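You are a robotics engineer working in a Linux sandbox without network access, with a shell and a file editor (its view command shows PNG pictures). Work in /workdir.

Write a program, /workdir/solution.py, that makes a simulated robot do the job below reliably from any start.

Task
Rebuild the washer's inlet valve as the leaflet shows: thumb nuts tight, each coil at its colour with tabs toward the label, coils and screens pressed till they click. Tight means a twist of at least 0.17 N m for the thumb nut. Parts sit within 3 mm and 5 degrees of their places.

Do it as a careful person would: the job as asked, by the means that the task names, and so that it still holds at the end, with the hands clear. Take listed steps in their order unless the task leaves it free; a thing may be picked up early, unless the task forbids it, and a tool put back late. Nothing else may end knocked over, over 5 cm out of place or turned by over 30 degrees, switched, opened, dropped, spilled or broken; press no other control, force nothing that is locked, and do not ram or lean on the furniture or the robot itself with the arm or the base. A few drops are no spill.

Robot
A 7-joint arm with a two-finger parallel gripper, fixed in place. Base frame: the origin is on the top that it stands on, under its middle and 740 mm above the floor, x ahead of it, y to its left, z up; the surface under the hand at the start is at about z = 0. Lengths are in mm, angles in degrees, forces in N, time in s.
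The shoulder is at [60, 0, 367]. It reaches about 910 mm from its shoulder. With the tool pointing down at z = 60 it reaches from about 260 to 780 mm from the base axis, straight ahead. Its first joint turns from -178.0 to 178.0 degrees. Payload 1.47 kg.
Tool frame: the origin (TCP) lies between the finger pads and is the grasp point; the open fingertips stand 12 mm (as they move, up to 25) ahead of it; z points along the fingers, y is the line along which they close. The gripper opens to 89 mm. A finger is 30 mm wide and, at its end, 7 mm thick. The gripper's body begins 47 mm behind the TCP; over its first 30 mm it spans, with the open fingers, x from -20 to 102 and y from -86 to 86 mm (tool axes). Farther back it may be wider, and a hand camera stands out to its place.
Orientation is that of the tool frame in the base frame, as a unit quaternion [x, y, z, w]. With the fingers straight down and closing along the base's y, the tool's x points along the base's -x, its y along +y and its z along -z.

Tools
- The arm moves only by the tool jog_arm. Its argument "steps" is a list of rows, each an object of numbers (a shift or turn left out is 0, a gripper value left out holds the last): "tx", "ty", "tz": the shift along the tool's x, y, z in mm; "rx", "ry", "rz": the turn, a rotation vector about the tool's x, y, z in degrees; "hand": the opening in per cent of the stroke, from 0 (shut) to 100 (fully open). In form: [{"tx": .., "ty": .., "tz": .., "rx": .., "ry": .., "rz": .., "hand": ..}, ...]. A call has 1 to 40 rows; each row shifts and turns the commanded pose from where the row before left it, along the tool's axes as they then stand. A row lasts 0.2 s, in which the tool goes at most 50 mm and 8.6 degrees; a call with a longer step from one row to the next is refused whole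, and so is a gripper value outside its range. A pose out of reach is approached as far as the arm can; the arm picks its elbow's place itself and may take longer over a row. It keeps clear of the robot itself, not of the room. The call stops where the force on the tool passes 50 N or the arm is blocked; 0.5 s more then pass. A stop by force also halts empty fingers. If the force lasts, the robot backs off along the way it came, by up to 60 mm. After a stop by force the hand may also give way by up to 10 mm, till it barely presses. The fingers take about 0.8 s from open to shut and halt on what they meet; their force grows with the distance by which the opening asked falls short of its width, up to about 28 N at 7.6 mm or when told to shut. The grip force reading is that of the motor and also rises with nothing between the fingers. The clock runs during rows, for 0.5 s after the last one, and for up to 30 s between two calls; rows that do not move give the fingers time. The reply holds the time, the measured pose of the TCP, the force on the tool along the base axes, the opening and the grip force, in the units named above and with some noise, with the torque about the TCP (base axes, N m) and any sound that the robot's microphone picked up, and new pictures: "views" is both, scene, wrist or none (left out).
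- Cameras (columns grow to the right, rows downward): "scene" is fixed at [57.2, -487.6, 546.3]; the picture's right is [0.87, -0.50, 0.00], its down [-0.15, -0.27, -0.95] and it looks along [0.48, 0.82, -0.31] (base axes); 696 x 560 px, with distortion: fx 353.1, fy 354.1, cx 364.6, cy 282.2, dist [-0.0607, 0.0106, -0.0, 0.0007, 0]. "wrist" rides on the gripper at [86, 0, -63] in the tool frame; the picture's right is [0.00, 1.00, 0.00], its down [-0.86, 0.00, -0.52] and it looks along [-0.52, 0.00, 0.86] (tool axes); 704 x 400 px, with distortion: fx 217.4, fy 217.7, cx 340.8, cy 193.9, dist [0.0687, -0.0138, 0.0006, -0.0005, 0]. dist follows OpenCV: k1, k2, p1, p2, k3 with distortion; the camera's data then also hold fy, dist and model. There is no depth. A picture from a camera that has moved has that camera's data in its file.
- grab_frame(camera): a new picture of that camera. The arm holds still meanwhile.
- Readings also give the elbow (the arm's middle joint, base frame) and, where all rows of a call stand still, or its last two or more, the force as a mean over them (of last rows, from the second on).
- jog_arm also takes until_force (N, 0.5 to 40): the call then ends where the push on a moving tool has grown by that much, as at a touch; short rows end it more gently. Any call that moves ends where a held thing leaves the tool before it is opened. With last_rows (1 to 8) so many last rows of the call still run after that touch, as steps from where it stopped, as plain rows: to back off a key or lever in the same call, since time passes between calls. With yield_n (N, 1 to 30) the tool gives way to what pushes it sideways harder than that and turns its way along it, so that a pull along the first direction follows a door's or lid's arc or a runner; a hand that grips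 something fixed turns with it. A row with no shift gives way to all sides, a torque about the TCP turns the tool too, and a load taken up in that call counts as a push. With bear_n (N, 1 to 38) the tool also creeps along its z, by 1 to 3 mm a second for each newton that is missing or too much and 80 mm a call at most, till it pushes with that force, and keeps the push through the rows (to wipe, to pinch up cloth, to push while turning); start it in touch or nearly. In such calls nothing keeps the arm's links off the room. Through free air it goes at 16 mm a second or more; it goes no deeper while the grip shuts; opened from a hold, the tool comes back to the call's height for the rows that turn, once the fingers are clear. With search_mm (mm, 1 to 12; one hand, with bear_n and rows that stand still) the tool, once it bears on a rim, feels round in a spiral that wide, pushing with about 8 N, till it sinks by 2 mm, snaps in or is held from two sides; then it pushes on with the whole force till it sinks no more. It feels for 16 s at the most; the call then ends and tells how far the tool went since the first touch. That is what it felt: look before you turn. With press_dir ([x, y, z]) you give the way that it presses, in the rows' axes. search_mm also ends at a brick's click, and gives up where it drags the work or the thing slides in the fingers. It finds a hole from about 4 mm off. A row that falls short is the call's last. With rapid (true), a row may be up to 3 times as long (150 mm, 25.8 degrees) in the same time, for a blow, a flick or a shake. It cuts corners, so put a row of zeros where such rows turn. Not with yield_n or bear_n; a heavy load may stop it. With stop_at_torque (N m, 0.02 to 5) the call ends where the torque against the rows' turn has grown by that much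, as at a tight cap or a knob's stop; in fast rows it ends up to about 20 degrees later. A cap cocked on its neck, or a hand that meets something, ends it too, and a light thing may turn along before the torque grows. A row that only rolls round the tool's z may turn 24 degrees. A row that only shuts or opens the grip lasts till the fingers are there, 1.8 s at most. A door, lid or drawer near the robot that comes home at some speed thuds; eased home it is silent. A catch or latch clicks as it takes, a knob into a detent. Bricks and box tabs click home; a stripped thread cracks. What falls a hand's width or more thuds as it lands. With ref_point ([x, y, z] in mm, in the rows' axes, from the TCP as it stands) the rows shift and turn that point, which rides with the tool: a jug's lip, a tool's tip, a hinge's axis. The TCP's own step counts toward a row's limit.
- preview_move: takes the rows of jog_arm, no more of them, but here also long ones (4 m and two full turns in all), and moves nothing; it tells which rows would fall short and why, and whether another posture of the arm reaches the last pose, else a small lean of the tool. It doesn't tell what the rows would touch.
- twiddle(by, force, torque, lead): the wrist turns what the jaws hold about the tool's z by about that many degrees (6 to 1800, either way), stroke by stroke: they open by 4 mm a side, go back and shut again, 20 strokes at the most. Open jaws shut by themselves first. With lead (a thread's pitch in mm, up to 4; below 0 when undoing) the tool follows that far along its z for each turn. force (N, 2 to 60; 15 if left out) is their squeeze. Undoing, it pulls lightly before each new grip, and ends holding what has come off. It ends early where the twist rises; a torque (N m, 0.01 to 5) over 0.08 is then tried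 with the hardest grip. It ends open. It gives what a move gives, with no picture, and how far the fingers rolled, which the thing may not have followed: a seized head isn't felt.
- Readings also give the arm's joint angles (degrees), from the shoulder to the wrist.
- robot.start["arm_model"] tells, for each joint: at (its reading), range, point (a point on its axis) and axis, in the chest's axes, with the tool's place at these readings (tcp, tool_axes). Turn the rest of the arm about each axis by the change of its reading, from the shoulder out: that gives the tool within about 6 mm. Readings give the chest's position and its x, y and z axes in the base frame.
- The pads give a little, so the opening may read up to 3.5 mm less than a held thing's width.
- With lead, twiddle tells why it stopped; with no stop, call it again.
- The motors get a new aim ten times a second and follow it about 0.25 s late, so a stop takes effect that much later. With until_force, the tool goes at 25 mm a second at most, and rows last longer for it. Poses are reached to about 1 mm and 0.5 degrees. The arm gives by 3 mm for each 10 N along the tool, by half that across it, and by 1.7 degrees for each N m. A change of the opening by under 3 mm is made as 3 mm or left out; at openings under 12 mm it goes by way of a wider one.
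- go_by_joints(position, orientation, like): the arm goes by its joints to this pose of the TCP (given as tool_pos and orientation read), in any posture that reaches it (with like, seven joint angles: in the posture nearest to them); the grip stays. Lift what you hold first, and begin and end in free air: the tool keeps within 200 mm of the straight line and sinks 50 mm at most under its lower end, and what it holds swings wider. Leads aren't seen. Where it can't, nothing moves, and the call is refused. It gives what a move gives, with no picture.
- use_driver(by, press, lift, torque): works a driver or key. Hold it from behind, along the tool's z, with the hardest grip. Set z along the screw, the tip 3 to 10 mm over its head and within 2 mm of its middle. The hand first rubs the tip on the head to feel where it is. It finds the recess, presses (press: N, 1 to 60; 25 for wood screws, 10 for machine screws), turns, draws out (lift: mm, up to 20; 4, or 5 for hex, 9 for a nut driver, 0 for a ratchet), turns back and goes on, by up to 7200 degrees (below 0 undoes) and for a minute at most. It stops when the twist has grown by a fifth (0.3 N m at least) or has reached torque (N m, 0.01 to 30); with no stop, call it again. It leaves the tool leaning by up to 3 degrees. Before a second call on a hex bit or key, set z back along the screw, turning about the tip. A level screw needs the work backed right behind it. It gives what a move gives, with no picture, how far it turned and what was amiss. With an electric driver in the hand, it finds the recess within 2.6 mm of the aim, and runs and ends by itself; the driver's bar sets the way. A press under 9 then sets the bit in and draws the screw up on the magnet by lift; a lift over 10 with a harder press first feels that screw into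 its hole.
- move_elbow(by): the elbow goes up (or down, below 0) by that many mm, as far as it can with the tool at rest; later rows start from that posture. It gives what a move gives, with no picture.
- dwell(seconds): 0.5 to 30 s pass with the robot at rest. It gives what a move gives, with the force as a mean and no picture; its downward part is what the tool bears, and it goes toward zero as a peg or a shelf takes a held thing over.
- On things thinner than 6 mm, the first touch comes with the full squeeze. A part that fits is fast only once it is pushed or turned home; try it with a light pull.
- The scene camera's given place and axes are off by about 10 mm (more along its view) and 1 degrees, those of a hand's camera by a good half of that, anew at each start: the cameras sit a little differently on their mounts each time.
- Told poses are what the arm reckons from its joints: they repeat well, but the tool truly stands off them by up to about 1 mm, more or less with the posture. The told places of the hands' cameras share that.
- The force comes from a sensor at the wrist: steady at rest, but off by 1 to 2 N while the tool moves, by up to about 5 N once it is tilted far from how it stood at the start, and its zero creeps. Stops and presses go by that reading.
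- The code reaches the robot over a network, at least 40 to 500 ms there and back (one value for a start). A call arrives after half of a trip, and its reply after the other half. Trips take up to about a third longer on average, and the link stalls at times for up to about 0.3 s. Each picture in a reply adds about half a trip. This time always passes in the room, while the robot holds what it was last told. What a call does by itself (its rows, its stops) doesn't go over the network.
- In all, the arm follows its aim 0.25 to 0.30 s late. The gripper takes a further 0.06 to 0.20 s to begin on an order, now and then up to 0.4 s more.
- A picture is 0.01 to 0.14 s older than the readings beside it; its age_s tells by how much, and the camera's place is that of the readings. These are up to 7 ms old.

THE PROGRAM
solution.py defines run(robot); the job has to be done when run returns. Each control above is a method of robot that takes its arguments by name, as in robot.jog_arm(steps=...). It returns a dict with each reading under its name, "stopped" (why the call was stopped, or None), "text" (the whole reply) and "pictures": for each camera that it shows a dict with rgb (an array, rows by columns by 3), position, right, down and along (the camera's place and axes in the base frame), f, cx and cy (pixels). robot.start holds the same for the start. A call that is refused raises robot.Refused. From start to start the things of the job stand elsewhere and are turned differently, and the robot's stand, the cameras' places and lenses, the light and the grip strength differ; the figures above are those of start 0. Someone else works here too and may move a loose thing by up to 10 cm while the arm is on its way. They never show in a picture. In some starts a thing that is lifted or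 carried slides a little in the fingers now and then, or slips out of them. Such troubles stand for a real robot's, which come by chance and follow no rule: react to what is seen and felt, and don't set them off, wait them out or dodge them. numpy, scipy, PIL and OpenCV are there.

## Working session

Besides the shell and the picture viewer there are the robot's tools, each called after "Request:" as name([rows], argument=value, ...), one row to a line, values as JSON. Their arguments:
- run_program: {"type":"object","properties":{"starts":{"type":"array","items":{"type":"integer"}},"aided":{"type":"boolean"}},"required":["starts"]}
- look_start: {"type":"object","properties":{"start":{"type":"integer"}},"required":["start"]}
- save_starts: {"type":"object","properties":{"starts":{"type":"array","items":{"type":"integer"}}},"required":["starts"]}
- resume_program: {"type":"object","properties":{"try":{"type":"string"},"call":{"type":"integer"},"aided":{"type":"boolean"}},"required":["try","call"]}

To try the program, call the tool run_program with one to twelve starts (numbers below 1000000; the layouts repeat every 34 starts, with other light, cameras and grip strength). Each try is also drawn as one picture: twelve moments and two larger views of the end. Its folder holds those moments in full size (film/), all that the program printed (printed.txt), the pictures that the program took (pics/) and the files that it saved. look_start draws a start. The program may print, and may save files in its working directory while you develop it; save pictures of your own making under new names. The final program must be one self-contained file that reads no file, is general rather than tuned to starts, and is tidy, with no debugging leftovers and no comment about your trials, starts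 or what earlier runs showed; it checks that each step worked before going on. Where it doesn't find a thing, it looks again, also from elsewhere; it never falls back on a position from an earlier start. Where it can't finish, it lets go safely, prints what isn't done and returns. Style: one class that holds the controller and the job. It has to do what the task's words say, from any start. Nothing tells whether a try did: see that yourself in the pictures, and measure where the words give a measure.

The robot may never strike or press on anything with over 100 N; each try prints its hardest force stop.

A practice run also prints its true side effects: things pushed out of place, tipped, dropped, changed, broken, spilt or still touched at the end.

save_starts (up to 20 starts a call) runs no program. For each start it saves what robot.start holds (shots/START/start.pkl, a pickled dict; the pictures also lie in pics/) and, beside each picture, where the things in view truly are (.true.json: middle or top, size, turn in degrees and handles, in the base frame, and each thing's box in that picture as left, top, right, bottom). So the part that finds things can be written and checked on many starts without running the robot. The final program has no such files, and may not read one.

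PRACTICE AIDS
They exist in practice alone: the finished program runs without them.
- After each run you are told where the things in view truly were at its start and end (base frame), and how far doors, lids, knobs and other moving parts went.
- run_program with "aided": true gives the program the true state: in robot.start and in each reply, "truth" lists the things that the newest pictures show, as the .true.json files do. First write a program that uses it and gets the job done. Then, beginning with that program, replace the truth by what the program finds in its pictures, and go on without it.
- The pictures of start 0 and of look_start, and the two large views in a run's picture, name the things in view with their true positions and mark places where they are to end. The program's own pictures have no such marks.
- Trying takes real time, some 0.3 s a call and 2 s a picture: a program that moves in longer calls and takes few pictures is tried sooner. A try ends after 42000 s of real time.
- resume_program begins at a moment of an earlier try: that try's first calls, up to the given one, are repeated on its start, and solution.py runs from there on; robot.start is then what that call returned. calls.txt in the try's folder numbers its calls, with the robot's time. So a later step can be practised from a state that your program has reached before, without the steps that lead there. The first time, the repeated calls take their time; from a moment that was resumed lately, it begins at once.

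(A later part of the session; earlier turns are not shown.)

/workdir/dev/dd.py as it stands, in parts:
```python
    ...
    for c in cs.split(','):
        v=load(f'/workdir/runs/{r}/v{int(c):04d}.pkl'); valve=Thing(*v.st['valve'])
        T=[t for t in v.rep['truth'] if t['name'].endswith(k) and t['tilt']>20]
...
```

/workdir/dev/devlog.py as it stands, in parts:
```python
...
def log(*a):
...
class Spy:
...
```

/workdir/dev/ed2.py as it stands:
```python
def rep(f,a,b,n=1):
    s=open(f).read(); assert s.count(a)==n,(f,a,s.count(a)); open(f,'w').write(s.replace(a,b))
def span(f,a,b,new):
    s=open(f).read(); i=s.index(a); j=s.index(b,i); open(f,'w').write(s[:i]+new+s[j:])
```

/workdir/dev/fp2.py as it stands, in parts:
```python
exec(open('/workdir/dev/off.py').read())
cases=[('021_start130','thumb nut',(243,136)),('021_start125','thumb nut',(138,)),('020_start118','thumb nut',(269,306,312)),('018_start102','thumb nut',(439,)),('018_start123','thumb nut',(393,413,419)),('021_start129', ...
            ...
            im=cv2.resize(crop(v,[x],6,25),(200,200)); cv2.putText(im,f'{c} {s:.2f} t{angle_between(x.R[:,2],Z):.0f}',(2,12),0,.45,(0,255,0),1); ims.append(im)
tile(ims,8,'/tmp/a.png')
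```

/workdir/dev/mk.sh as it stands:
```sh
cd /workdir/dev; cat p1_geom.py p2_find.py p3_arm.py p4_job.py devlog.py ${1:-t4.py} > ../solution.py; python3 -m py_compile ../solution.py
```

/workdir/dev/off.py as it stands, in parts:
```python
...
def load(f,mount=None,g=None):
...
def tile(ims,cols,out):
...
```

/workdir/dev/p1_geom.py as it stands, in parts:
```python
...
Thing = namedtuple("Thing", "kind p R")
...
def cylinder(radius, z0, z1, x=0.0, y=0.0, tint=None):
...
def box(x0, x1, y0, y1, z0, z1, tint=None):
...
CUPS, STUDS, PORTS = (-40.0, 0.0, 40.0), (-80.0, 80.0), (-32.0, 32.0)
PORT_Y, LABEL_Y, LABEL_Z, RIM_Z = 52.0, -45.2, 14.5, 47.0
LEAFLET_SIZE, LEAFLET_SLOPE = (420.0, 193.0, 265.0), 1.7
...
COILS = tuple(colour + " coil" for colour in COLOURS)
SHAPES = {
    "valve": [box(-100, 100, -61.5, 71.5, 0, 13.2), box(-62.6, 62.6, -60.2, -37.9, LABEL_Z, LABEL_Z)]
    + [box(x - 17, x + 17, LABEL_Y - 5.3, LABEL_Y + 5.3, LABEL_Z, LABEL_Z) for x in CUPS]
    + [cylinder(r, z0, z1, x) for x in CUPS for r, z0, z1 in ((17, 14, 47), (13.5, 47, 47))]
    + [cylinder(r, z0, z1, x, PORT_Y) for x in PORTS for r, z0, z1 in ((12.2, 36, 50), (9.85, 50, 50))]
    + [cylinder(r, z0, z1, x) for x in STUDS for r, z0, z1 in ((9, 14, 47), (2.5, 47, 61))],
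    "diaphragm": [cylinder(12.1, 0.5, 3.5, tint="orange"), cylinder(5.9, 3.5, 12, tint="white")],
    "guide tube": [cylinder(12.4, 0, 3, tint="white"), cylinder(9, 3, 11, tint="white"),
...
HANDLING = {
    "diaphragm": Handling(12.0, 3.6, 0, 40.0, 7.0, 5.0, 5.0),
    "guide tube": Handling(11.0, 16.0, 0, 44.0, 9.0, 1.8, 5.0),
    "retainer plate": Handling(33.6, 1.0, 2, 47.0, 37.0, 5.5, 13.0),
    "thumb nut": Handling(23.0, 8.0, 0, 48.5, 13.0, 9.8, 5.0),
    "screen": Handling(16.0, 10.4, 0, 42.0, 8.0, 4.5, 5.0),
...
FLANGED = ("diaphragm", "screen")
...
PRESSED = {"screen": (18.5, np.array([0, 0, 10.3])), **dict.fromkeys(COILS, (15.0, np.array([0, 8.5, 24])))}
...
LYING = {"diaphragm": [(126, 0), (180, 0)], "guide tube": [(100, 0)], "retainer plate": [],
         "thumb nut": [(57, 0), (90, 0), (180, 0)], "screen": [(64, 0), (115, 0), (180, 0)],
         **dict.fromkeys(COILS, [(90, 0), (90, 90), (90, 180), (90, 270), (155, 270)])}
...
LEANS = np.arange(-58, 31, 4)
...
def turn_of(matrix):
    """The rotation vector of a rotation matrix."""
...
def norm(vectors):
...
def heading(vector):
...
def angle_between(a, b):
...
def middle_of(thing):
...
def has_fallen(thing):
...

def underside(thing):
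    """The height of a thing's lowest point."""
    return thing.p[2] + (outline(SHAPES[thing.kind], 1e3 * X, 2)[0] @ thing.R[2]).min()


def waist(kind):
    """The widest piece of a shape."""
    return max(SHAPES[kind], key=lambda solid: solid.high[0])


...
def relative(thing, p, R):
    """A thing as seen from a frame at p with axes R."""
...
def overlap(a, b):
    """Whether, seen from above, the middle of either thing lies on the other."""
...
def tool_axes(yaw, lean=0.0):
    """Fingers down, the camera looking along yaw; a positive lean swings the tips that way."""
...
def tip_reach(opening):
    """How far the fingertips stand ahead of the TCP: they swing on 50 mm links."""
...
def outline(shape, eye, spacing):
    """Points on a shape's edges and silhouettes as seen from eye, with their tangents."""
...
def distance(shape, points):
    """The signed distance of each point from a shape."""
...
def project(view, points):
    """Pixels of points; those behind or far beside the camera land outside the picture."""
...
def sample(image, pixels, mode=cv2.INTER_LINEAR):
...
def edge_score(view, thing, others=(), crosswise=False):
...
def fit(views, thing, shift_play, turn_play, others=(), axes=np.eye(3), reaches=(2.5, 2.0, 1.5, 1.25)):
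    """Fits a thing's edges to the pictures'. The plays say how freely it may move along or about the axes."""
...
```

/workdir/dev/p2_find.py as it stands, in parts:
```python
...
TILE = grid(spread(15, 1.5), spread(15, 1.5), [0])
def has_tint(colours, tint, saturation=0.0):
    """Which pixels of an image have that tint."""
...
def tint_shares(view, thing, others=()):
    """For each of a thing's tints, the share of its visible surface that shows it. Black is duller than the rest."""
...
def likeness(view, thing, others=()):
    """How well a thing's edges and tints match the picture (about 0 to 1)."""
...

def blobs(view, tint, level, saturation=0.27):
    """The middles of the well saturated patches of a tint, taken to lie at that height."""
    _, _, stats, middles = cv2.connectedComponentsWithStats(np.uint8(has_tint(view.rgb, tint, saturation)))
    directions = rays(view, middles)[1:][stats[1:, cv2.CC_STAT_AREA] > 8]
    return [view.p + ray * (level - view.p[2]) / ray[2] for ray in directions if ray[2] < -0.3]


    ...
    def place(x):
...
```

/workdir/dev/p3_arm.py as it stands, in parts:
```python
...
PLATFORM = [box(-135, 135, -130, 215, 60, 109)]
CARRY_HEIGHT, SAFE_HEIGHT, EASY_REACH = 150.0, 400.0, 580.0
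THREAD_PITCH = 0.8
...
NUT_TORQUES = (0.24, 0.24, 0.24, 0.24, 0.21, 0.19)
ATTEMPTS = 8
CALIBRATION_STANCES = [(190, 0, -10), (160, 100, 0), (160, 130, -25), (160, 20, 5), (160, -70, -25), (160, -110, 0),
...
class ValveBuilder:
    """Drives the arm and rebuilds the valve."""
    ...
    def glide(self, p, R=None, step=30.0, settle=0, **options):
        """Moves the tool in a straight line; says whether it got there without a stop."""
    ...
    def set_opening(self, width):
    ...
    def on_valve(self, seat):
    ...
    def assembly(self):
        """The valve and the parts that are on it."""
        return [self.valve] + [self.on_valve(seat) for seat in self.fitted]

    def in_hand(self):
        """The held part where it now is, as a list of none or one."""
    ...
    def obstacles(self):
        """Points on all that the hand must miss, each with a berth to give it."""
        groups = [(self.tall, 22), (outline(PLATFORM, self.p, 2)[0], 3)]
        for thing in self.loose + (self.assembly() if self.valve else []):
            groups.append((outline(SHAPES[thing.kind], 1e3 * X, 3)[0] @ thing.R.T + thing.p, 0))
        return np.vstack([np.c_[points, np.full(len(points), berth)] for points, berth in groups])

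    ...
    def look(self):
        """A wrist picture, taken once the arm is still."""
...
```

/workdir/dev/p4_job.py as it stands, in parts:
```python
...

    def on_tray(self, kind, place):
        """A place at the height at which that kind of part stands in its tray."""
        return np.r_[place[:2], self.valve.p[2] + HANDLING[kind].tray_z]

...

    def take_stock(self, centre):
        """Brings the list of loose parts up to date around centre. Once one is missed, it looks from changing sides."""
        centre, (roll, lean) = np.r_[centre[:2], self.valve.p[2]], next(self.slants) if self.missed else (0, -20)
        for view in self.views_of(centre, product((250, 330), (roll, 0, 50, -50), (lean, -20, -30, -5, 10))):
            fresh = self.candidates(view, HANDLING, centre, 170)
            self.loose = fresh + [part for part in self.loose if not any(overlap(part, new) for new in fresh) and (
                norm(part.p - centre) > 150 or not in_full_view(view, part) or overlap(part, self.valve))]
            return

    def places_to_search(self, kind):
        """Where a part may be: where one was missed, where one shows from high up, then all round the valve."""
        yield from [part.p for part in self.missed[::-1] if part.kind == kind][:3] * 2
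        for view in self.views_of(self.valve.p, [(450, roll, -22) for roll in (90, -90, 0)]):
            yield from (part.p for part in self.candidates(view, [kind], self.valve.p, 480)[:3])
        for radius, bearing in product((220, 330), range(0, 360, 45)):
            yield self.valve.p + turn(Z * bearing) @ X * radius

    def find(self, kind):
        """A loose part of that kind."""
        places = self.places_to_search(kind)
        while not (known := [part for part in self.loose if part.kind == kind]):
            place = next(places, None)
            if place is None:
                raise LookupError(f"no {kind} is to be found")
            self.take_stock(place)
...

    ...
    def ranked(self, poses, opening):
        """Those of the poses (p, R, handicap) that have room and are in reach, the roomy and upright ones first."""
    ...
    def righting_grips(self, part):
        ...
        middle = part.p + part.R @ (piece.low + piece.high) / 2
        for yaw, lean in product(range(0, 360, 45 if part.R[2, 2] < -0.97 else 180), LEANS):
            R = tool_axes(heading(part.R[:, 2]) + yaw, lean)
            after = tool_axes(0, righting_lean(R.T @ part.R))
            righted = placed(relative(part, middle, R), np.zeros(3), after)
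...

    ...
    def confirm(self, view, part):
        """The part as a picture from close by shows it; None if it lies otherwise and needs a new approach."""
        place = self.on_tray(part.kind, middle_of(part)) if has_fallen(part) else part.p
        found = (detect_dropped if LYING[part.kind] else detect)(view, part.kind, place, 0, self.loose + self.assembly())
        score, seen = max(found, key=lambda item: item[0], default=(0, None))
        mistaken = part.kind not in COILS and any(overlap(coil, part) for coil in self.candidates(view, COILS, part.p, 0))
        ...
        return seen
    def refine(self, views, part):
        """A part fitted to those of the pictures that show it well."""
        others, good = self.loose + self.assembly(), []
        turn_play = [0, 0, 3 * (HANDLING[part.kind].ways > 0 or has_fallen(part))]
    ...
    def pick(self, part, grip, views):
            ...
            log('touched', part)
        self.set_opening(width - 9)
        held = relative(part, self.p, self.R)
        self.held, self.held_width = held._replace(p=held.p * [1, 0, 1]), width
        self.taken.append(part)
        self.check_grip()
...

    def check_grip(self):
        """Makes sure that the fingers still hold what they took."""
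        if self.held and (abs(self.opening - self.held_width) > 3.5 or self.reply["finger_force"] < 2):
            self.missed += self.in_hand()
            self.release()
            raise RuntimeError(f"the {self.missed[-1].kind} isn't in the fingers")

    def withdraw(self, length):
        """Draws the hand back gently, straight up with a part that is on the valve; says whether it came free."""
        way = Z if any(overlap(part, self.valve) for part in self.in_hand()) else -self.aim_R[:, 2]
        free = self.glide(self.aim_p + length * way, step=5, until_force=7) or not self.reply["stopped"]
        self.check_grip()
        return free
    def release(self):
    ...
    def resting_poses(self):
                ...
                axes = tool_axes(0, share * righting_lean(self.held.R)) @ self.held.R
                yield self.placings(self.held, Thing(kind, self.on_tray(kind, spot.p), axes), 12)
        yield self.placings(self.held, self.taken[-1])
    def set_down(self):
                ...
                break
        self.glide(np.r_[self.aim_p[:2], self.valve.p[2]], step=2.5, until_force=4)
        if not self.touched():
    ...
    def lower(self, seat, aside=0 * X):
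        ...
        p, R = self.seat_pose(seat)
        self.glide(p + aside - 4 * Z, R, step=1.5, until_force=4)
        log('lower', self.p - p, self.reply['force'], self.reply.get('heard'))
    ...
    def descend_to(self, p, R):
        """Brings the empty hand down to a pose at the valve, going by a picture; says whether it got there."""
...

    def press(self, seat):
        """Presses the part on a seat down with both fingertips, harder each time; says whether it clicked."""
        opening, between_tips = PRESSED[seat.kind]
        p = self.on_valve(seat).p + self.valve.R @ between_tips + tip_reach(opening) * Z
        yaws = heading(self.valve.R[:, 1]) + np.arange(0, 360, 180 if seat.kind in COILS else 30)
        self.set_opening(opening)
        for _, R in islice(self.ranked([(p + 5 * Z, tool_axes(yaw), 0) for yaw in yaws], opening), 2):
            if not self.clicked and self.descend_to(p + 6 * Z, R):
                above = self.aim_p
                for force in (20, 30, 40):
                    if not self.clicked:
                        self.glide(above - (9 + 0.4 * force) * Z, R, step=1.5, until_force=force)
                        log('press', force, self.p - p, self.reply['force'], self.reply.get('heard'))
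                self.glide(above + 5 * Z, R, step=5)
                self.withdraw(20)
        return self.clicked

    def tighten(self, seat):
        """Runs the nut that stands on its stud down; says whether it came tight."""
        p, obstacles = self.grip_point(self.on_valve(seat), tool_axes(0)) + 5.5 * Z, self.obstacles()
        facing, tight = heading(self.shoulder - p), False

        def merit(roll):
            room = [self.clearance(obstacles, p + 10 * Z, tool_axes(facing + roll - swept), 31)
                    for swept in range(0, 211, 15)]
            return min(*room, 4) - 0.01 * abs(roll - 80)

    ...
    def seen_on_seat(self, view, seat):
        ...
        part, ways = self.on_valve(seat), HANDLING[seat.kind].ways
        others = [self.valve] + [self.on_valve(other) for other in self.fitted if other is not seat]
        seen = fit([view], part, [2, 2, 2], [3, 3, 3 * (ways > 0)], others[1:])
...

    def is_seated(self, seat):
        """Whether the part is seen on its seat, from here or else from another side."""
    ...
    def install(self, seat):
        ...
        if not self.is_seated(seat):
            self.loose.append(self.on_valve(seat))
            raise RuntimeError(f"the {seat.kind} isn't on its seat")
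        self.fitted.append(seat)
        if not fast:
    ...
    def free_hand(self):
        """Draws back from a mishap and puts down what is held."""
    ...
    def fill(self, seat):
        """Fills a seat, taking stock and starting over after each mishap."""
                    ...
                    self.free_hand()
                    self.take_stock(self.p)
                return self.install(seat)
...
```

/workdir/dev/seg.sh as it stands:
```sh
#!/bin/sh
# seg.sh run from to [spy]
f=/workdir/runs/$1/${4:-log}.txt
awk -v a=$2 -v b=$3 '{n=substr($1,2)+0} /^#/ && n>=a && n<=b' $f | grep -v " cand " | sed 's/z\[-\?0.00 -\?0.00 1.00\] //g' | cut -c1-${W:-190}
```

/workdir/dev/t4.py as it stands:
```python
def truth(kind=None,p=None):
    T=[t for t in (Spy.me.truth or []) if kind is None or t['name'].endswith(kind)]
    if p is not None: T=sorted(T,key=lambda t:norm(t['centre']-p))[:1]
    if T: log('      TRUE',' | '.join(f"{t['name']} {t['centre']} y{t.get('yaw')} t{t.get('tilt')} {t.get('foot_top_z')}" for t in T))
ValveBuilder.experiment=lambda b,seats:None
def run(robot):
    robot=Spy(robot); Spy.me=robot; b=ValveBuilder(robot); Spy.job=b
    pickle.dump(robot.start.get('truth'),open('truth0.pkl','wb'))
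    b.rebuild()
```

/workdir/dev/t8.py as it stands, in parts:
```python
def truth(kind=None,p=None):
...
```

```bash
cd /workdir/dev && cat > vv.py <<'EOF'
exec(open('/workdir/dev/off.py').read())
# rectified views of the valve at a given height
r=sys.argv[1]; z=float(sys.argv[3]); ims=[]
st=load(f'/workdir/runs/{r}/v0062.pkl').st; V=Thing(*st['valve'])
for c in sys.argv[2].split(','):
    v=load(f'/workdir/runs/{r}/v{int(c):04d}.pkl',st['mount'])
    xs,ys=np.meshgrid(np.arange(-105,105,1/3),np.arange(80,-70,-1/3))
    P=np.dstack([xs,ys,0*xs+z])@V.R.T+V.p
    im=np.ascontiguousarray(sample(v.raw,project(v,P),cv2.INTER_CUBIC)[:,:,::-1])
    for x in range(-100,101,10):
        for y in range(-60,80,10): cv2.circle(im,((x+105)*3,(80-y)*3),1,(0,0,255) if x%50 or y%50 else (255,0,0),-1)
    cv2.putText(im,str(((v.p-V.p)@V.R).round()),(4,14),0,.5,(0,255,255),1)
    ims.append(im)
tile(ims,2,'/tmp/a.png')
EOF
python3 vv.py 023_start162 30,34,38,42,46,50 26
```

```text
(no output)
```

View /tmp/a.png

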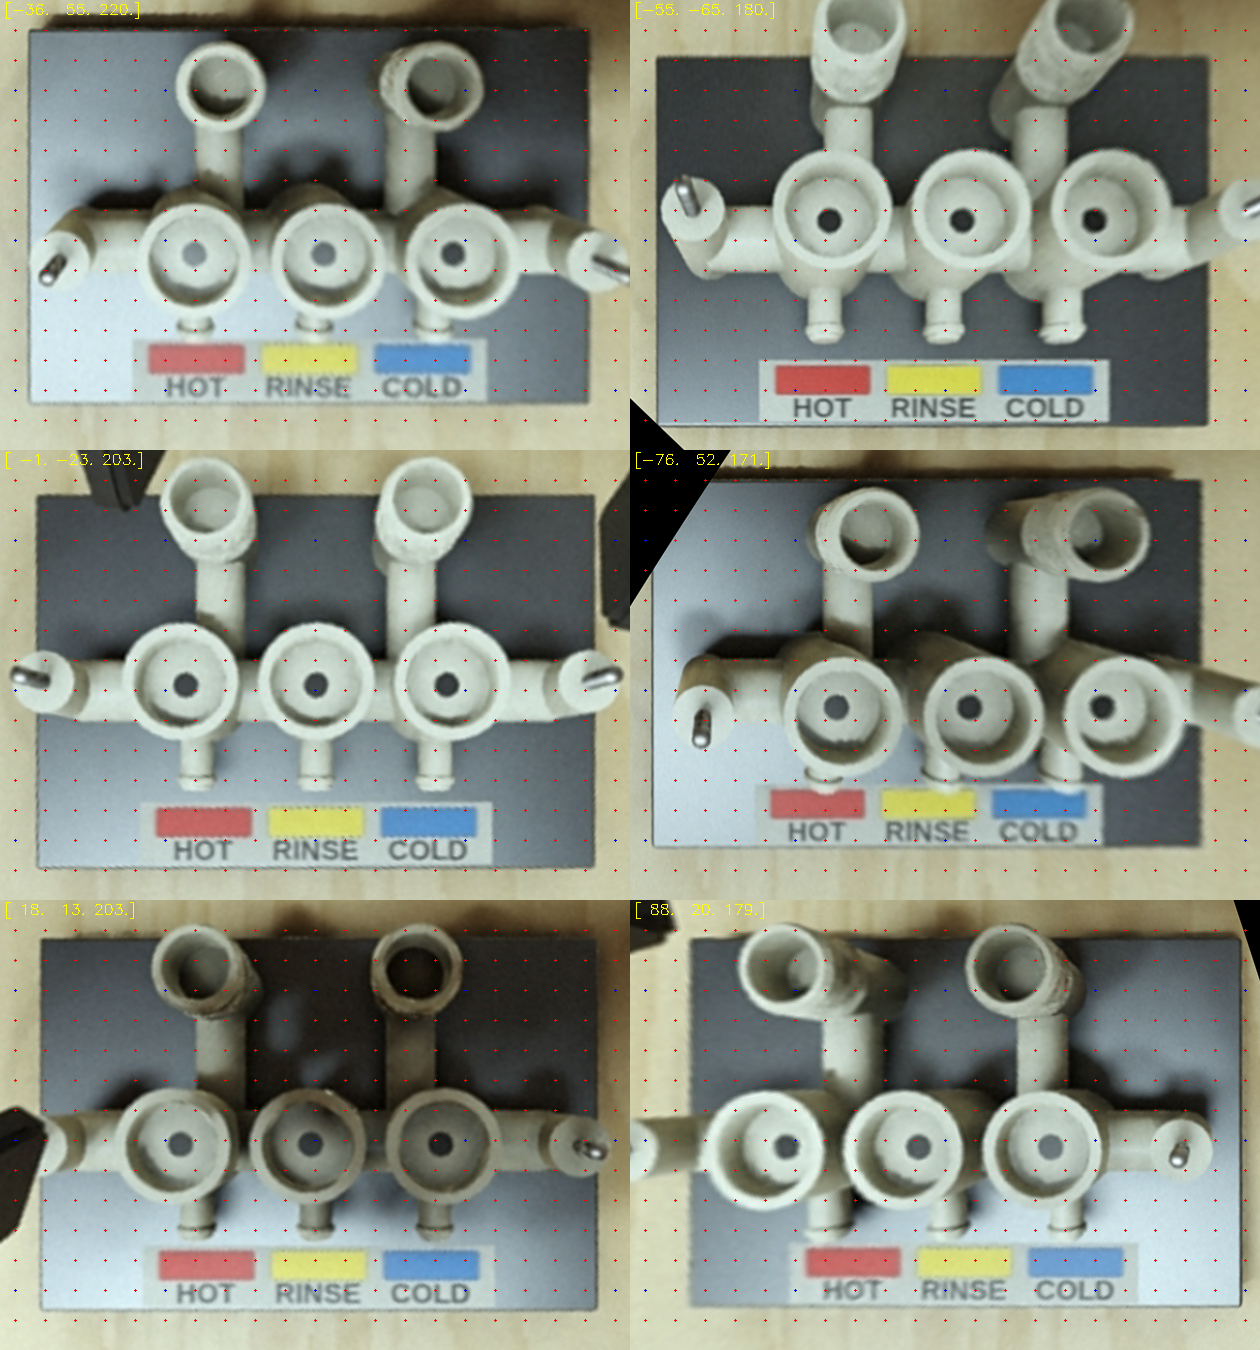

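```bash
cd /workdir/dev && grep -n "TROUBLE" ../runs/023_start161/log.txt; W=150 ./seg.sh 023_start161 $(grep TROUBLE ../runs/023_start161/log.txt | head -1 | sed 's/#\([0-9]*\).*/\1/') $(( $(grep TROUBLE ../runs/023_start161/log.txt | head -1 | sed 's/#\([0-9]*\).*/\1/') + 66 )); W=150 ./seg.sh 023_start166 94 135 | grep "lower\|held\|TRUE\|valve\|grip\|touched";
```

```text
217:#332 TROUBLE the thumb nut isn't in the fingers
226:#346 TROUBLE something is in the way to the thumb nut
#332 TROUBLE the thumb nut isn't in the fingers
#333 ===== thumb nut 80.00 73.47
#337 grip [820.26 60.99 39.61] -195.58 [0.25 -0.07 -0.97]
#343 sight 0.88 <thumb nut [826.47 60.01 4.94] t0 yaw-0.0> False
#345 sighted <thumb nut [826.47 60.15 4.77] t0 yaw-0.0>
#345       TRUE thumb nut [827.0, 60.0, 13.0] y-11.0 t0 [5.0, 22.0]
#346 TROUBLE something is in the way to the thumb nut
#347 ===== thumb nut 80.00 92.27
#351 grip [818.95 61.92 39.78] -195.53 [0.30 -0.08 -0.95]
#357 sight 0.91 <thumb nut [826.57 59.97 4.94] t0 yaw-0.0> False
#359 sighted <thumb nut [826.65 60.05 5.25] t0 yaw-0.0>
#359       TRUE thumb nut [827.0, 60.0, 13.0] y-11.0 t0 [5.0, 22.0]
#361 sighted <thumb nut [826.57 60.00 5.10] t0 yaw-0.0>
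#361       TRUE thumb nut [827.0, 60.0, 13.0] y-11.0 t0 [5.0, 22.0]
#368 held (0.57, [0.15 -0.03 0.00], [-0.01 0.00 -0.00]) (0.63, [-0.32 -0.03 -3.61], [-0.00 -15.83 -0.00]) 0.56
#368       TRUE thumb nut [595.0, 74.0, 116.0] y10.0 t0 [108.0, 125.0]
#368 valve 0.78 [-0.22 1.17 -0.00] 0.16
#370 held (0.53, [-0.20 -0.02 0.00], [-0.00 0.01 -0.00]) (0.57, [-0.58 -0.00 -4.02], [-0.00 -16.34 -0.00]) 0.54
#370       TRUE thumb nut [595.0, 76.0, 80.0] y10.0 t0 [71.0, 88.0]
#370 valve 0.79 [-0.39 -0.16 -0.00] 0.02
#372 lower [-0.03 -0.16 5.96] (1.90, -1.20, -0.50) None
#372 height 5.96
#378 valve 0.64 [0.49 -0.21 -0.00] -0.04
#380 twiddle None 1080.00 [1.02 0.10 -2.92] None
#381 twiddle None 990.00 [0.82 -0.30 -2.52] None
#382 twiddle the twist at the wrist rose to the torque asked for 85.00 [1.22 0.20 -2.62] None
#385 seat thumb nut 0.76 (1.00) 0.39 0.32
#385       TRUE thumb nut [595.0, 75.0, 57.0] y-7.0 t0 [49.0, 66.0]
#385 ===== screen -32.00 110.64
#385 grip [335.81 222.11 40.30] -161.15 [0.00 0.00 -1.00]
#391 sight 0.83 <screen [335.44 222.37 4.94] t0 yaw-0.0> False
#393 sighted <screen [335.57 222.25 4.82] t0 yaw-0.0>
#393       TRUE inlet screen [336.0, 223.0, 16.0] y-11.0 t0 [5.0, 28.0]
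#395 sighted <screen [335.92 222.34 5.31] t0 yaw-0.0>
#395       TRUE inlet screen [336.0, 223.0, 16.0] y-11.0 t0 [5.0, 28.0]
#398 touched <screen [335.96 222.13 4.94] t0 yaw-0.0>
#94       TRUE diaphragm [236.0, 462.0, 44.0] y-84.0 t0 [37.0, 50.0]
#94 grip [96.51 708.05 31.24] -92.94 [0.00 0.05 -1.00]
#103       TRUE diaphragm [97.0, 710.0, 9.0] y-78.0 t0 [2.0, 15.0]
#105       TRUE diaphragm [97.0, 710.0, 9.0] y-78.0 t0 [2.0, 15.0]
#108 touched <diaphragm [96.54 709.84 2.30] t0 yaw0.0>
#114 held (0.48, [0.54 -0.04 -0.00], [-0.00 -0.01 -0.00]) (0.59, [-5.47 -0.01 5.19], [-0.00 -11.41 -0.00]) 0.46
#114       TRUE diaphragm [221.0, 498.0, 112.0] y-84.0 t0 [106.0, 119.0]
#114 valve 0.71 [0.10 0.11 -0.00] -0.13
#116 held (0.44, [0.49 -0.04 -0.00], [-0.00 -0.01 -0.00]) (0.48, [-6.84 -0.02 5.71], [-0.00 -10.28 -0.00]) 0.39
#116       TRUE diaphragm [221.0, 499.0, 61.0] y-84.0 t0 [54.0, 67.0]
#116 valve 0.68 [0.06 -0.14 -0.00] 0.10
#118 lower [0.17 -0.31 5.06] (0.00, 0.00, -0.20) None
#120 lower [2.27 0.19 6.86] (0.30, -0.10, 0.60) None
#122 lower [-1.23 0.19 5.66] (0.40, -0.40, 0.20) None
#124 lower [0.97 1.49 6.76] (0.10, 0.20, 0.40) None
#126 lower [-0.33 -1.21 3.46] (0.50, 0.10, 0.50) None
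#130       TRUE diaphragm [221.0, 498.0, 44.0] y-83.0 t0 [37.0, 50.0]
#130 grip [85.52 765.47 33.87] -91.90 [0.01 0.26 -0.97]
```

```bash
cd /workdir/dev && W=330 ./seg.sh 023_start161 326 333 spy;  W=330 ./seg.sh 023_start161 342 348 spy; grep -c "" ../runs/023_start161/spy.txt; grep -h "out of reach" ../runs/023_start*/spy.txt | sed 's/.*out of reach/OOR/' | cut -c1-160 | sed 's/[0-9.]\+/N/g' | sort | uniq -c
```

```text
#326 713.3 jog_arm views=wrist n=1 -> [738.4, 92.8, 56.7] F[-0.2, 0.2, -0.2] T[-0.01, -0.02, -0.01] w39.2 g0.0  
#327 714.9 jog_arm until_force=5 n=4 tx=-0.02 ty=0.01 tz=18.0 -> [738.6, 93.0, 38.6] F[-0.3, 0.0, -0.3] T[0.02, -0.04, 0.0] w39.2 g0.2  
#328 715.7 jog_arm views=wrist n=1 -> [738.4, 93.0, 38.4] F[-0.1, 0.2, -0.4] T[-0.01, -0.02, 0.0] w39.2 g0.1  
#329 716.7 jog_arm until_force=5 n=1 tx=0.01 ty=-0.01 -> [738.4, 93.0, 38.4] F[0.0, 0.3, -0.2] T[-0.03, 0.0, 0.0] w39.2 g0.1  
#330 718.0 jog_arm n=1 hand=16 -> [738.4, 93.0, 38.4] F[-0.2, 0.2, -0.2] T[-0.01, -0.03, 0.0] w14.0 g0.1  
#331 719.3 jog_arm n=1 hand=37 -> [738.4, 93.0, 38.3] F[-0.1, 0.1, -0.3] T[0.01, -0.02, -0.01] w33.2 g0.0  
#332 721.2 jog_arm until_force=7 n=6 tz=-30.0 -> [738.5, 93.0, 68.7] F[-0.3, 0.2, -0.3] T[-0.02, -0.04, 0.0] w33.2 g0.1  
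#333 722.0 jog_arm views=wrist n=1 -> [738.6, 93.0, 68.7] F[-0.2, 0.1, -0.3] T[0.0, -0.03, 0.0] w33.2 g0.0  
#342 752.1 jog_arm n=4 tz=65.0 -> [809.0, 64.0, 83.9] F[-0.1, 0.3, -0.6] T[-0.02, -0.01, -0.02] w30.0 g0.0  
#343 753.0 jog_arm views=wrist n=1 -> [809.0, 64.1, 84.0] F[0.0, 0.1, -0.3] T[0.01, -0.01, -0.01] w30.0 g0.0  
#344 755.3 jog_arm until_force=5 n=6 tx=-0.21 ty=-0.72 tz=26.94 -> [815.6, 62.9, 57.0] F[0.0, 0.0, -0.3] T[0.03, -0.01, -0.01] w30.0 g0.0  
#345 756.1 jog_arm views=wrist n=1 -> [816.0, 62.8, 57.2] F[0.0, 0.2, -0.3] T[-0.02, -0.01, -0.02] w30.0 g0.1  
#346 757.9 jog_arm until_force=5 n=4 tx=-0.07 ty=-0.14 tz=18.15 -> [818.9, 61.9, 45.1] F[0.0, 0.1, -0.4] T[0.01, -0.01, -0.01] w30.0 g0.0 stopped in row 4: force 
#347 758.7 jog_arm views=wrist n=1 -> [818.9, 62.2, 45.0] F[-0.1, 0.2, -0.4] T[-0.01, -0.02, -0.01] w30.0 g0.0  
#348 761.3 jog_arm until_force=7 n=9 tz=-45.0 -> [808.0, 65.3, 89.0] F[0.2, 0.0, 0.2] T[0.02, 0.03, 0.0] w30.0 g0.1  
587
```

```bash
cd /workdir/dev && mkdir -p bak2 && cp p?_*.py bak2/ && cat > e37.py <<'EOF'
from ed2 import *
G,F,A,J='p1_geom.py','p2_find.py','p3_arm.py','p4_job.py'
rep(G,'PORT_Y, LABEL_Y, LABEL_Z, RIM_Z = 52.0, -45.2, 14.5, 47.0','PORT_Y, LABEL_Y, BASE_Z, LABEL_Z, RIM_Z = 52.0, -45.2, 14.0, 14.5, 47.0')
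rep(G,'''    "diaphragm": [cylinder(12.1''','''    "valve pipes": [box(-80, 80, -11, 11, 14, 35)] + [box(x - 6, x + 6, -35, -11, 19, 30) for x in CUPS]
    + [solid for x in PORTS for solid in (box(x - 8, x + 8, 11, PORT_Y, 17, 33), cylinder(11, 14, 36, x, PORT_Y))],
    "diaphragm": [cylinder(12.1''')
rep(G,'40.0, 7.0, 5.0, 5.0)','40.0, 7.0, 4.8, 5.0)')
span(G,'def underside(thing):','def waist','''def edge_points(thing):
    return outline(SHAPES[thing.kind], 1e3 * X, 3)[0] @ thing.R.T + thing.p


def underside(thing):
    """The height of a thing's lowest point."""
    return edge_points(thing)[:, 2].min()


''')
rep(F,'''def blobs(view''','''def blends_in(view, thing):
    """Whether a strongly coloured thing is only a piece of something larger of that colour."""
    colours = sample(view.rgb, project(view, middle_of(thing) + 3 * TILE)[None])
    tint = SHAPES[thing.kind][0].tint
    return tint in ("red", "orange", "green", "blue") and has_tint(colours, tint, 0.3).mean() > 0.25


def blobs(view''')
rep(A,'CARRY_HEIGHT, SAFE_HEIGHT, EASY_REACH = 150.0, 400.0, 580.0','CARRY_HEIGHT, SAFE_HEIGHT, EASY_REACH, WORK_RADIUS = 150.0, 400.0, 580.0, 480.0')
rep(A,'ATTEMPTS = 8','ATTEMPTS = 12')
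rep(A,'''        return [self.valve] + [self.on_valve(seat) for seat in self.fitted]
''','''        return [self.valve, self.valve._replace(kind="valve pipes")] + [self.on_valve(seat) for seat in self.fitted]

    def around(self, part):
        """The things that may hide a loose part. The valve doesn't hide one that is up on a seat."""
        return self.loose + self.assembly() * int(part.p[2] < self.valve.p[2] + RIM_Z - 10)
''')
rep(A,'''        for thing in self.loose + (self.assembly() if self.valve else []):
            groups.append((outline(SHAPES[thing.kind], 1e3 * X, 3)[0] @ thing.R.T + thing.p, 0))
''','''        groups += [(edge_points(thing), 0) for thing in self.loose + (self.assembly() if self.valve else [])]
''')
span(J,'    def on_tray(self','    def take_stock','''    def at_level(self, place, height):
        """The point over a place at that height above the table."""
        return np.r_[place[:2], self.valve.p[2] + height]

    def in_work_area(self, place):
        """Whether a part could be there: near the valve, and neither on the robot's stand nor by anything tall."""
        return (norm((place - self.valve.p)[:2]) < WORK_RADIUS and norm((self.tall - place)[:, :2]).min(initial=99) > 25
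                and distance(PLATFORM, np.r_[place[:2], PLATFORM[0].high[2]][None])[0] > 5)

    def candidates(self, view, kinds, centre, radius):
        """The loose parts of these kinds that a picture seems to show around centre, likeliest first.

        Once a part is missed, its kind is also looked for lying down, and on the valve's base if it was lost there.
        """
        found, kept, others = [], [], self.assembly() + self.in_hand()
        for kind in kinds:
            lost = [part for part in self.missed if part.kind == kind and LYING[kind]]
            for on_base in {False, any(overlap(part, self.valve) for part in lost)}:
                floor = self.at_level(centre, BASE_Z if on_base else HANDLING[kind].tray_z)
                seen = (detect_dropped if lost else detect)(view, kind, floor, radius, others)
                found += [(score, part) for score, part in seen if overlap(part, self.valve) == on_base]
        for score, part in sorted(found, key=lambda item: -item[0] - 0.3 * (HANDLING[item[1].kind].ways > 0)):
            least = 0.4 + 0.1 * sum(other.kind == part.kind and overlap(part, other) for other in self.refuted)
            likely = score > least and self.in_work_area(part.p) and not blends_in(view, part)
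            if likely and not any(overlap(part, other) for other in kept):
                kept.append(part)
                log('   cand', score, part)
        return kept

''')
rep(J,'centre, (roll, lean) = np.r_[centre[:2], self.valve.p[2]],','centre, (roll, lean) = self.at_level(centre, 0),')
rep(J,'self.valve.p, 480)','self.valve.p, WORK_RADIUS)')
rep(J,'places = self.places_to_search(kind)','places = filter(self.in_work_area, self.places_to_search(kind))')
span(J,'''        for yaw, lean in product(range(0, 360, 45 if''','''            after = tool_axes(0, righting''','''        axes = [tool_axes(heading(part.R[:, 2]) + yaw, lean) for yaw, lean in product(range(0, 360, 18), LEANS)]
        for R in (R for R in axes if np.abs((edge_points(part) - middle) @ R[:, 1]).max() < width / 2 + 1.5):
''')
rep(J,'''        place = self.on_tray(part.kind, middle_of(part)) if has_fallen(part) else part.p
        found = (detect_dropped if LYING[part.kind] else detect)(view, part.kind, place, 0, self.loose + self.assembly())
''','''        place = np.r_[middle_of(part)[:2], underside(part)] if has_fallen(part) else part.p
        found = (detect_dropped if LYING[part.kind] else detect)(view, part.kind, place, 0, self.around(part))
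''')
rep(J,'others, good = self.loose + self.assembly(), []','others, good = self.around(part), []')
rep(J,'''        self.set_opening(width - 9)
        held = relative(part, self.p, self.R)
        self.held, self.held_width = held._replace(p=held.p * [1, 0, 1]), width
''','''        self.set_opening(0 if has_fallen(part) else width - 9)
        held = relative(part, self.p, self.R)
        self.held = held._replace(p=held.p * [1, 0, 1])
        self.held_width = max(self.opening, 7) if has_fallen(part) else width
''')
span(J,'    def check_grip(self):','    def withdraw','''    def check_grip(self):
        """Makes sure that the fingers still hold what they took. What fell over the valve may be on its seat."""
        if self.held and (abs(self.opening - self.held_width) > 3.5 or self.reply["finger_force"] < 2):
            lost = self.in_hand()[0]
            below = self.at_level(lost.p, HANDLING[lost.kind].seat_z)
            if overlap(lost, self.valve) and not has_fallen(lost) and lost.p[2] > below[2] + 6:
                self.loose.append(lost._replace(p=below))
            self.missed.append(lost)
            self.release()
            raise RuntimeError(f"the {lost.kind} isn't in the fingers")

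''')
rep(J,'Thing(kind, self.on_tray(kind, spot.p), axes)','Thing(kind, self.at_level(spot.p, HANDLING[kind].tray_z), axes)')
rep(J,'self.glide(np.r_[self.aim_p[:2], self.valve.p[2]], step=2.5','self.glide(self.at_level(self.aim_p, 0), step=2.5')
rep(J,'self.glide(p + aside - 4 * Z, R, step=1.5, until_force=4)','self.glide(p + aside - 4 * Z, R, step=0.7 if seat.kind in FLANGED else 1.5, until_force=4)')
span(J,'    def press(self, seat):','    def tighten','''    def press(self, seat):
        """Presses the part on a seat down with both fingertips, harder each time; says whether it clicked.

        The fingers pinch a screen meanwhile, or they would splay off its narrow flange.
        """
        opening, between_tips = PRESSED[seat.kind]
        p = self.on_valve(seat).p + self.valve.R @ between_tips + tip_reach(opening) * Z
        yaws = heading(self.valve.R[:, 1]) + np.arange(0, 360, 180 if seat.kind in COILS else 30)
        for _, R in islice(self.ranked([(p + 5 * Z, tool_axes(yaw), 0) for yaw in yaws], opening), 2):
            if self.clicked:
                break
            self.set_opening(opening)
            if self.descend_to(p + 3.5 * Z, R):
                above = self.aim_p
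                if seat.kind == "screen":
                    self.set_opening(HANDLING[seat.kind].width - 9)
                for force in (20, 30, 40):
                    if not self.clicked:
                        self.glide(above - (7 + 0.45 * force) * Z, R, step=1.5, until_force=force)
                        log('press', force, self.p - p, self.reply['force'], self.reply.get('heard'))
                self.set_opening(self.opening + 5)
                self.glide(above + 7 * Z, R, step=5)
            self.withdraw(20)
        return self.clicked

''')
span(J,'''        others = [self.valve] + [self.on_valve(other)''','    def is_seated','''        others = [self.on_valve(other) for other in self.fitted]
        seen = fit([view], part, [2, 2, 2], [3, 3, 3 * (ways > 0)], others)
        shift, spin = norm(middle_of(seen) - middle_of(part)), norm(turn_of(seen.R @ part.R.T))
        tinted = min(tint_shares(view, seen, others), default=1) > 0.2
        log('seat', seat.kind, edge_score(view, seen, others), tint_shares(view, seen, others), shift, spin); truth(seat.kind, part.p)
        return edge_score(view, seen, others) > 0.33 and tinted and shift < 3 and spin < 5

''')
rep(J,'''            self.loose.append(self.on_valve(seat))
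''','''            self.loose.append(self.on_valve(seat))
            self.missed.append(self.on_valve(seat))
''')
rep(J,'self.take_stock(self.p)','self.take_stock(self.p if self.in_work_area(self.p) else self.valve.p)')
EOF
python3 e37.py && sh mk.sh && cat cands.py | head -30; cat gr.py | head -30
```

```text
__name__='x'
exec(open('/workdir/dev/wb.py').read())
from multiprocessing import Pool
def work(r):
    g=gains(r)[0]; res=[]
    ns=sorted({int(l.split()[0][1:]) for l in open(r+'/log.txt') if ' cand ' in l})
    for n in ns[:7]:
        v=load(f'{r}/v{n:04d}.pkl',g=g); V=Thing(*v.st['valve']); asm=[V]+[placed(Thing(*t),V.p,V.R) for t in v.st['fitted']]
        rng=(V.p[2]-v.p[2])/v.R[2,2]; c=v.p+v.R[:,2]*rng
        if rng>400: continue
        T=[Thing(t['name'].replace('inlet screen','screen'),np.r_[t['centre'][:2],V.p[2]+5],turn(Z*t['yaw'])) for t in v.rep['truth'] if t['name'].replace('inlet screen','screen') in HANDLING and t['foot_top_z'][0]<V.p[2]+20]
        for k in HANDLING:
            F=detect(v,k,np.r_[c[:2],V.p[2]+HANDLING[k].tray_z],170,asm)
            for t in T:
                if t.kind==k and norm(t.p-c)<170 and in_full_view(v,t,asm):
                    near=[(s,p) for s,p in F if norm((p.p-t.p)[:2])<6]; w=HANDLING[k].ways
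                    ok=[s for s,p in near if not w or abs(wrap(w*turn_of(p.R@t.R.T)[2]))<15]; bad=[s for s,p in near if s not in ok]
                    res.append((k,'T',max(ok,default=0),r[-3:],n)); 
                    if w: res.append((k,'Y',max(bad,default=0)-max(ok,default=0),r[-3:],n))
            for s,p in F:
                if not overlap(p,V) and not any(t.kind==k and norm((p.p-t.p)[:2])<6 for t in T): res.append((k,'O' if any(overlap(p,t) for t in T) else 'F',s,r[-3:],n))
    return res
R=sum(Pool(2).map(work,sorted(glob.glob('/workdir/runs/01[23]_*'))),[]) if 0 else sum(map(work,sorted(glob.glob('/workdir/runs/01[23]_*'))),[])
for k in HANDLING:
    print(k)
    for c in 'TYOF':
        x=sorted([(round(float(a[2]),2),a[3]+':%d'%a[4]) for a in R if a[:2]==(k,c)],reverse=c!='T')
        if x: print('  ',c,len(x),' '.join('%.2f@%s'%y for y in x[:5]))
import glob,re,collections,math
C=collections.Counter(); S=collections.Counter()
for r in sorted(glob.glob('/workdir/runs/01[2378]_start*')+glob.glob('/workdir/runs/02*_start*')):
    L=open(r+'/spy.txt').read().split('\n')
    for i,l in enumerate(L):
        m=re.search(r'n=1 hand=(\d+) -> \[([-\d.]+), ([-\d.]+), ([-\d.]+)\].* w([\d.]+) g([\d.]+)',l)
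        if m and float(m[6])>10 and float(m[4])<70:
            w=float(m[5]); k='thin' if w<13 else 'screen' if w<18 else 'nut' if w<25 else 'coil' if w<30 else 'plate'
            rad=math.hypot(float(m[2])-60,float(m[3]))
            z='far' if rad>690 else 'near'
            C[k,z]+=1
            s=[x for x in L[i+1:i+7] if 'held thing left' in x or re.search(r' g0\.\d',x)]
            if s: S[k,z]+=1; print(r[-12:],k,round(rad),l.split()[:2],'g',m[6],s[0].split()[:2], re.search(r'w[\d.]+ g[\d.]+',s[0])[0])
for k in sorted(C): print(k,C[k],S[k])
```

```bash
cd /workdir/dev && python3 gr.py | tail -42 | cut -c1-110
cat > oc.py <<'EOF'
# offline candidates: oc.py run kind calls
exec(open('/workdir/dev/off.py').read())
for f in ("p3_arm.py",): exec(open('/workdir/dev/p3_arm.py').read()+open('/workdir/dev/p4_job.py').read())
def log(*a): pass
def builder(v):
    b=ValveBuilder.__new__(ValveBuilder); st=v.st
    b.valve=Thing(*st['valve']); b.fitted=[Thing(*t) for t in st['fitted']]; b.loose=[Thing(*t) for t in st['loose']]; b.tall=st['tall'].astype(float); b.held=None; b.refuted=[]; b.missed=[]; b.p,b.R=v.tp,v.tR
    return b
if __name__=='__main__':
  for c in sys.argv[3].split(','):
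    v=load(f'/workdir/runs/{sys.argv[1]}/v{int(c):04d}.pkl'); b=builder(v)
    rng=(b.valve.p[2]-v.p[2])/v.R[2,2]; cen=v.p+v.R[:,2]*rng
    for k in (sys.argv[2].split(',') if sys.argv[2]!='all' else HANDLING):
        b.missed=[Thing(k,b.valve.p,np.eye(3))]; t=time.time()
        C=b.candidates(v,[k],cen,170)
        C=[p for p in C if has_fallen(p) or overlap(p,b.valve)]
        if C: print(c,k,round(time.time()-t),[(round(likeness(v,p,b.assembly()),2),((middle_of(p)-b.valve.p)@b.valve.R).round().tolist(),round(angle_between(p.R[:,2],Z))) for p in C])
EOF
python3 oc.py 023_start162 diaphragm 122,153,155,159,176,190; python3 oc.py 023_start162 all 122,153
```

```text
020_start112 thin 315 ['#154', '290.4'] g 24.4 ['#155', '292.1'] w10.8 g0.1
020_start118 nut 735 ['#261', '487.0'] g 22.8 ['#263', '491.2'] w14.1 g0.0
021_start125 screen 638 ['#82', '155.7'] g 22.0 ['#85', '160.6'] w25.5 g0.0
021_start125 nut 280 ['#132', '253.4'] g 23.7 ['#135', '259.5'] w33.3 g0.0
021_start126 screen 388 ['#80', '133.0'] g 19.4 ['#83', '138.0'] w26.0 g0.0
021_start127 screen 355 ['#88', '169.8'] g 26.2 ['#91', '174.7'] w25.6 g0.0
021_start128 screen 626 ['#82', '160.8'] g 27.3 ['#85', '165.8'] w25.7 g0.1
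021_start128 nut 305 ['#132', '260.7'] g 23.0 ['#135', '267.1'] w32.8 g0.1
021_start129 screen 408 ['#80', '138.3'] g 24.2 ['#83', '142.9'] w25.6 g0.1
021_start129 nut 749 ['#128', '220.4'] g 27.2 ['#131', '226.5'] w33.1 g0.0
021_start129 thin 345 ['#154', '304.3'] g 20.1 ['#157', '309.1'] w20.8 g0.1
021_start130 screen 664 ['#80', '141.4'] g 27.9 ['#83', '146.1'] w25.6 g0.0
021_start130 nut 309 ['#130', '234.5'] g 23.8 ['#133', '241.0'] w33.2 g0.1
021_start130 thin 657 ['#257', '467.3'] g 21.4 ['#260', '472.0'] w20.8 g0.0
021_start130 nut 656 ['#278', '523.4'] g 22.6 ['#282', '532.0'] w34.8 g0.0
022_start125 nut 280 ['#79', '143.6'] g 27.2 ['#82', '150.4'] w32.8 g0.1
022_start127 nut 686 ['#87', '165.9'] g 27.0 ['#90', '171.0'] w33.2 g0.2
022_start127 thin 333 ['#167', '352.4'] g 23.9 ['#170', '357.4'] w20.7 g0.0
022_start128 nut 305 ['#79', '147.8'] g 27.2 ['#82', '154.6'] w32.4 g0.2
022_start129 nut 749 ['#79', '136.4'] g 27.2 ['#82', '140.9'] w33.1 g0.0
022_start129 thin 375 ['#151', '293.7'] g 19.2 ['#154', '298.3'] w20.8 g0.1
022_start129 thin 334 ['#258', '504.0'] g 25.4 ['#261', '509.0'] w22.4 g0.1
022_start131 nut 292 ['#87', '148.1'] g 22.0 ['#90', '153.9'] w32.9 g0.0
022_start131 thin 642 ['#151', '280.9'] g 20.0 ['#154', '285.4'] w20.7 g0.1
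022_start131 screen 650 ['#240', '456.2'] g 28.4 ['#243', '460.9'] w25.5 g0.0
022_start132 nut 338 ['#79', '153.6'] g 22.5 ['#82', '159.2'] w32.7 g0.0
022_start132 thin 674 ['#187', '472.2'] g 20.5 ['#190', '477.3'] w20.8 g0.1
022_start132 thin 657 ['#254', '630.6'] g 20.0 ['#257', '636.0'] w21.6 g0.1
022_start132 thin 688 ['#278', '710.4'] g 21.0 ['#281', '715.5'] w21.6 g0.2
022_start132 nut 708 ['#300', '768.2'] g 23.3 ['#301', '769.5'] w28.4 g0.1
022_start132 screen 716 ['#350', '874.3'] g 22.2 ['#353', '879.6'] w25.7 g0.0
023_start162 thin 697 ['#109', '177.5'] g 22.3 ['#115', '186.4'] w2.5 g0.0
('coil', 'far') 41 9
('coil', 'near') 69 9
('nut', 'far') 36 7
('nut', 'near') 64 11
('plate', 'far') 26 5
('plate', 'near') 16 2
('screen', 'far') 20 2
('screen', 'near') 61 7
('thin', 'far') 47 1
('thin', 'near') 214 10
122 diaphragm 2 [(0.78, [5.0, 57.0, 22.0], 125)]
153 diaphragm 2 [(0.73, [5.0, 57.0, 22.0], 126)]
155 diaphragm 2 [(0.84, [5.0, 58.0, 22.0], 127)]
176 diaphragm 5 [(0.59, [-23.0, -319.0, 13.0], 126)]
122 diaphragm 2 [(0.78, [5.0, 57.0, 22.0], 125)]
122 thumb nut 21 [(0.61, [-7.0, -156.0, 15.0], 57)]
153 diaphragm 2 [(0.73, [5.0, 57.0, 22.0], 126)]
153 thumb nut 16 [(0.48, [-53.0, 56.0, 24.0], 61), (0.4, [-8.0, -48.0, 24.0], 58)]
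```

```bash
cd /workdir/dev && cat > e38.py <<'EOF'
from ed2 import *
G,F,A,J='p1_geom.py','p2_find.py','p3_arm.py','p4_job.py'
span(F,'def blends_in','def blobs','''def blends_in(view, thing):
    """Whether a reddish thing is only a piece of something larger of that colour."""
    colours = sample(view.rgb, project(view, middle_of(thing) + 3 * TILE)[None])
    return SHAPES[thing.kind][0].tint in ("red", "orange") and has_tint(colours, "red", 0.3).mean() > 0.27


''')
EOF
python3 e38.py; python3 oc.py 023_start162 diaphragm,red\ coil 122,157,159,176,190,212,214,216,219
cat > bl.py <<'EOF'
__name__='x'
exec(open('/workdir/dev/oc.py').read())
S=[]
for r in sorted(glob.glob('/workdir/runs/02[03]_*')):
    ns=sorted({int(l.split()[0][1:]) for l in open(r+'/log.txt') if (' cand ' in l or ' sight ' in l) and ('red coil' in l or 'diaphragm' in l)})
    for n in ns[:9]:
        v=load(f'{r}/v{n:04d}.pkl')
        for t in v.rep['truth']:
            if t['name'] in('red coil','diaphragm') and t['centre'][2]<30:
                S.append((round(float(has_tint(sample(v.rgb,project(v,np.array(t['centre'])+3*TILE)[None]),'red',0.3).mean()),2),t['name'],r[-3:],n))
print(len(S),sorted(S)[::-1][:10])
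EOF
python3 bl.py
```

```text
122 diaphragm 2 [(0.78, [5.0, 57.0, 22.0], 125)]
157 diaphragm 3 [(0.81, [5.0, 58.0, 22.0], 127)]
176 diaphragm 5 [(0.59, [-23.0, -319.0, 13.0], 126)]
401 [(0.17, 'red coil', '119', 223), (0.16, 'red coil', '166', 237), (0.15, 'red coil', '112', 57), (0.14, 'red coil', '113', 59), (0.13, 'diaphragm', '162', 65), (0.12, 'red coil', '168', 245), (0.12, 'red coil', '119', 405), (0.11, 'red coil', '166', 414), (0.11, 'red coil', '160', 97), (0.11, 'red coil', '160', 65)]
```

```bash
cd /workdir/dev && sed -i 's/"red", 0.3).mean() > 0.27/"red", 0.3).mean() > 0.23/' p2_find.py && cat t4.py > t9.py && cat >> t9.py <<'EOF'
_lower=ValveBuilder.lower
def lower(b,seat,aside=0*X):
    if any(s is seat for s in b.drops):
        b.drops=[s for s in b.drops if s is not seat]
        d=np.r_[b.rng.normal(0,2.2,2),b.rng.uniform(5,35)]
        b.glide(b.aim_p+d,step=10); b.set_opening(b.opening+9); b.robot.dwell(seconds=1); b.look()
        T=[t for t in Spy.me.truth if t['name'].endswith(seat.kind)]
        log('DROP',seat.kind,d,[(((np.array(t['centre'])-b.valve.p)@b.valve.R).round().tolist(),t['tilt']) for t in T].__repr__())
        b.check_grip()
    _lower(b,seat,aside)
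ValveBuilder.lower=lower
def experiment(b,seats):
    global ATTEMPTS
    ATTEMPTS=7
    b.rng=np.random.default_rng(int(b.valve.p[0]))
    b.drops=[seats[i] for i in b.rng.choice(14,4,replace=False)]
    for seat in seats:
        try: b.fill(seat)
        except (RuntimeError,LookupError) as e:
            log('FAILED',e); b.free_hand()
    raise LookupError('test')
ValveBuilder.experiment=experiment
def print(*a): pass
EOF
sh mk.sh t9.py
```

```text
(no output)
```

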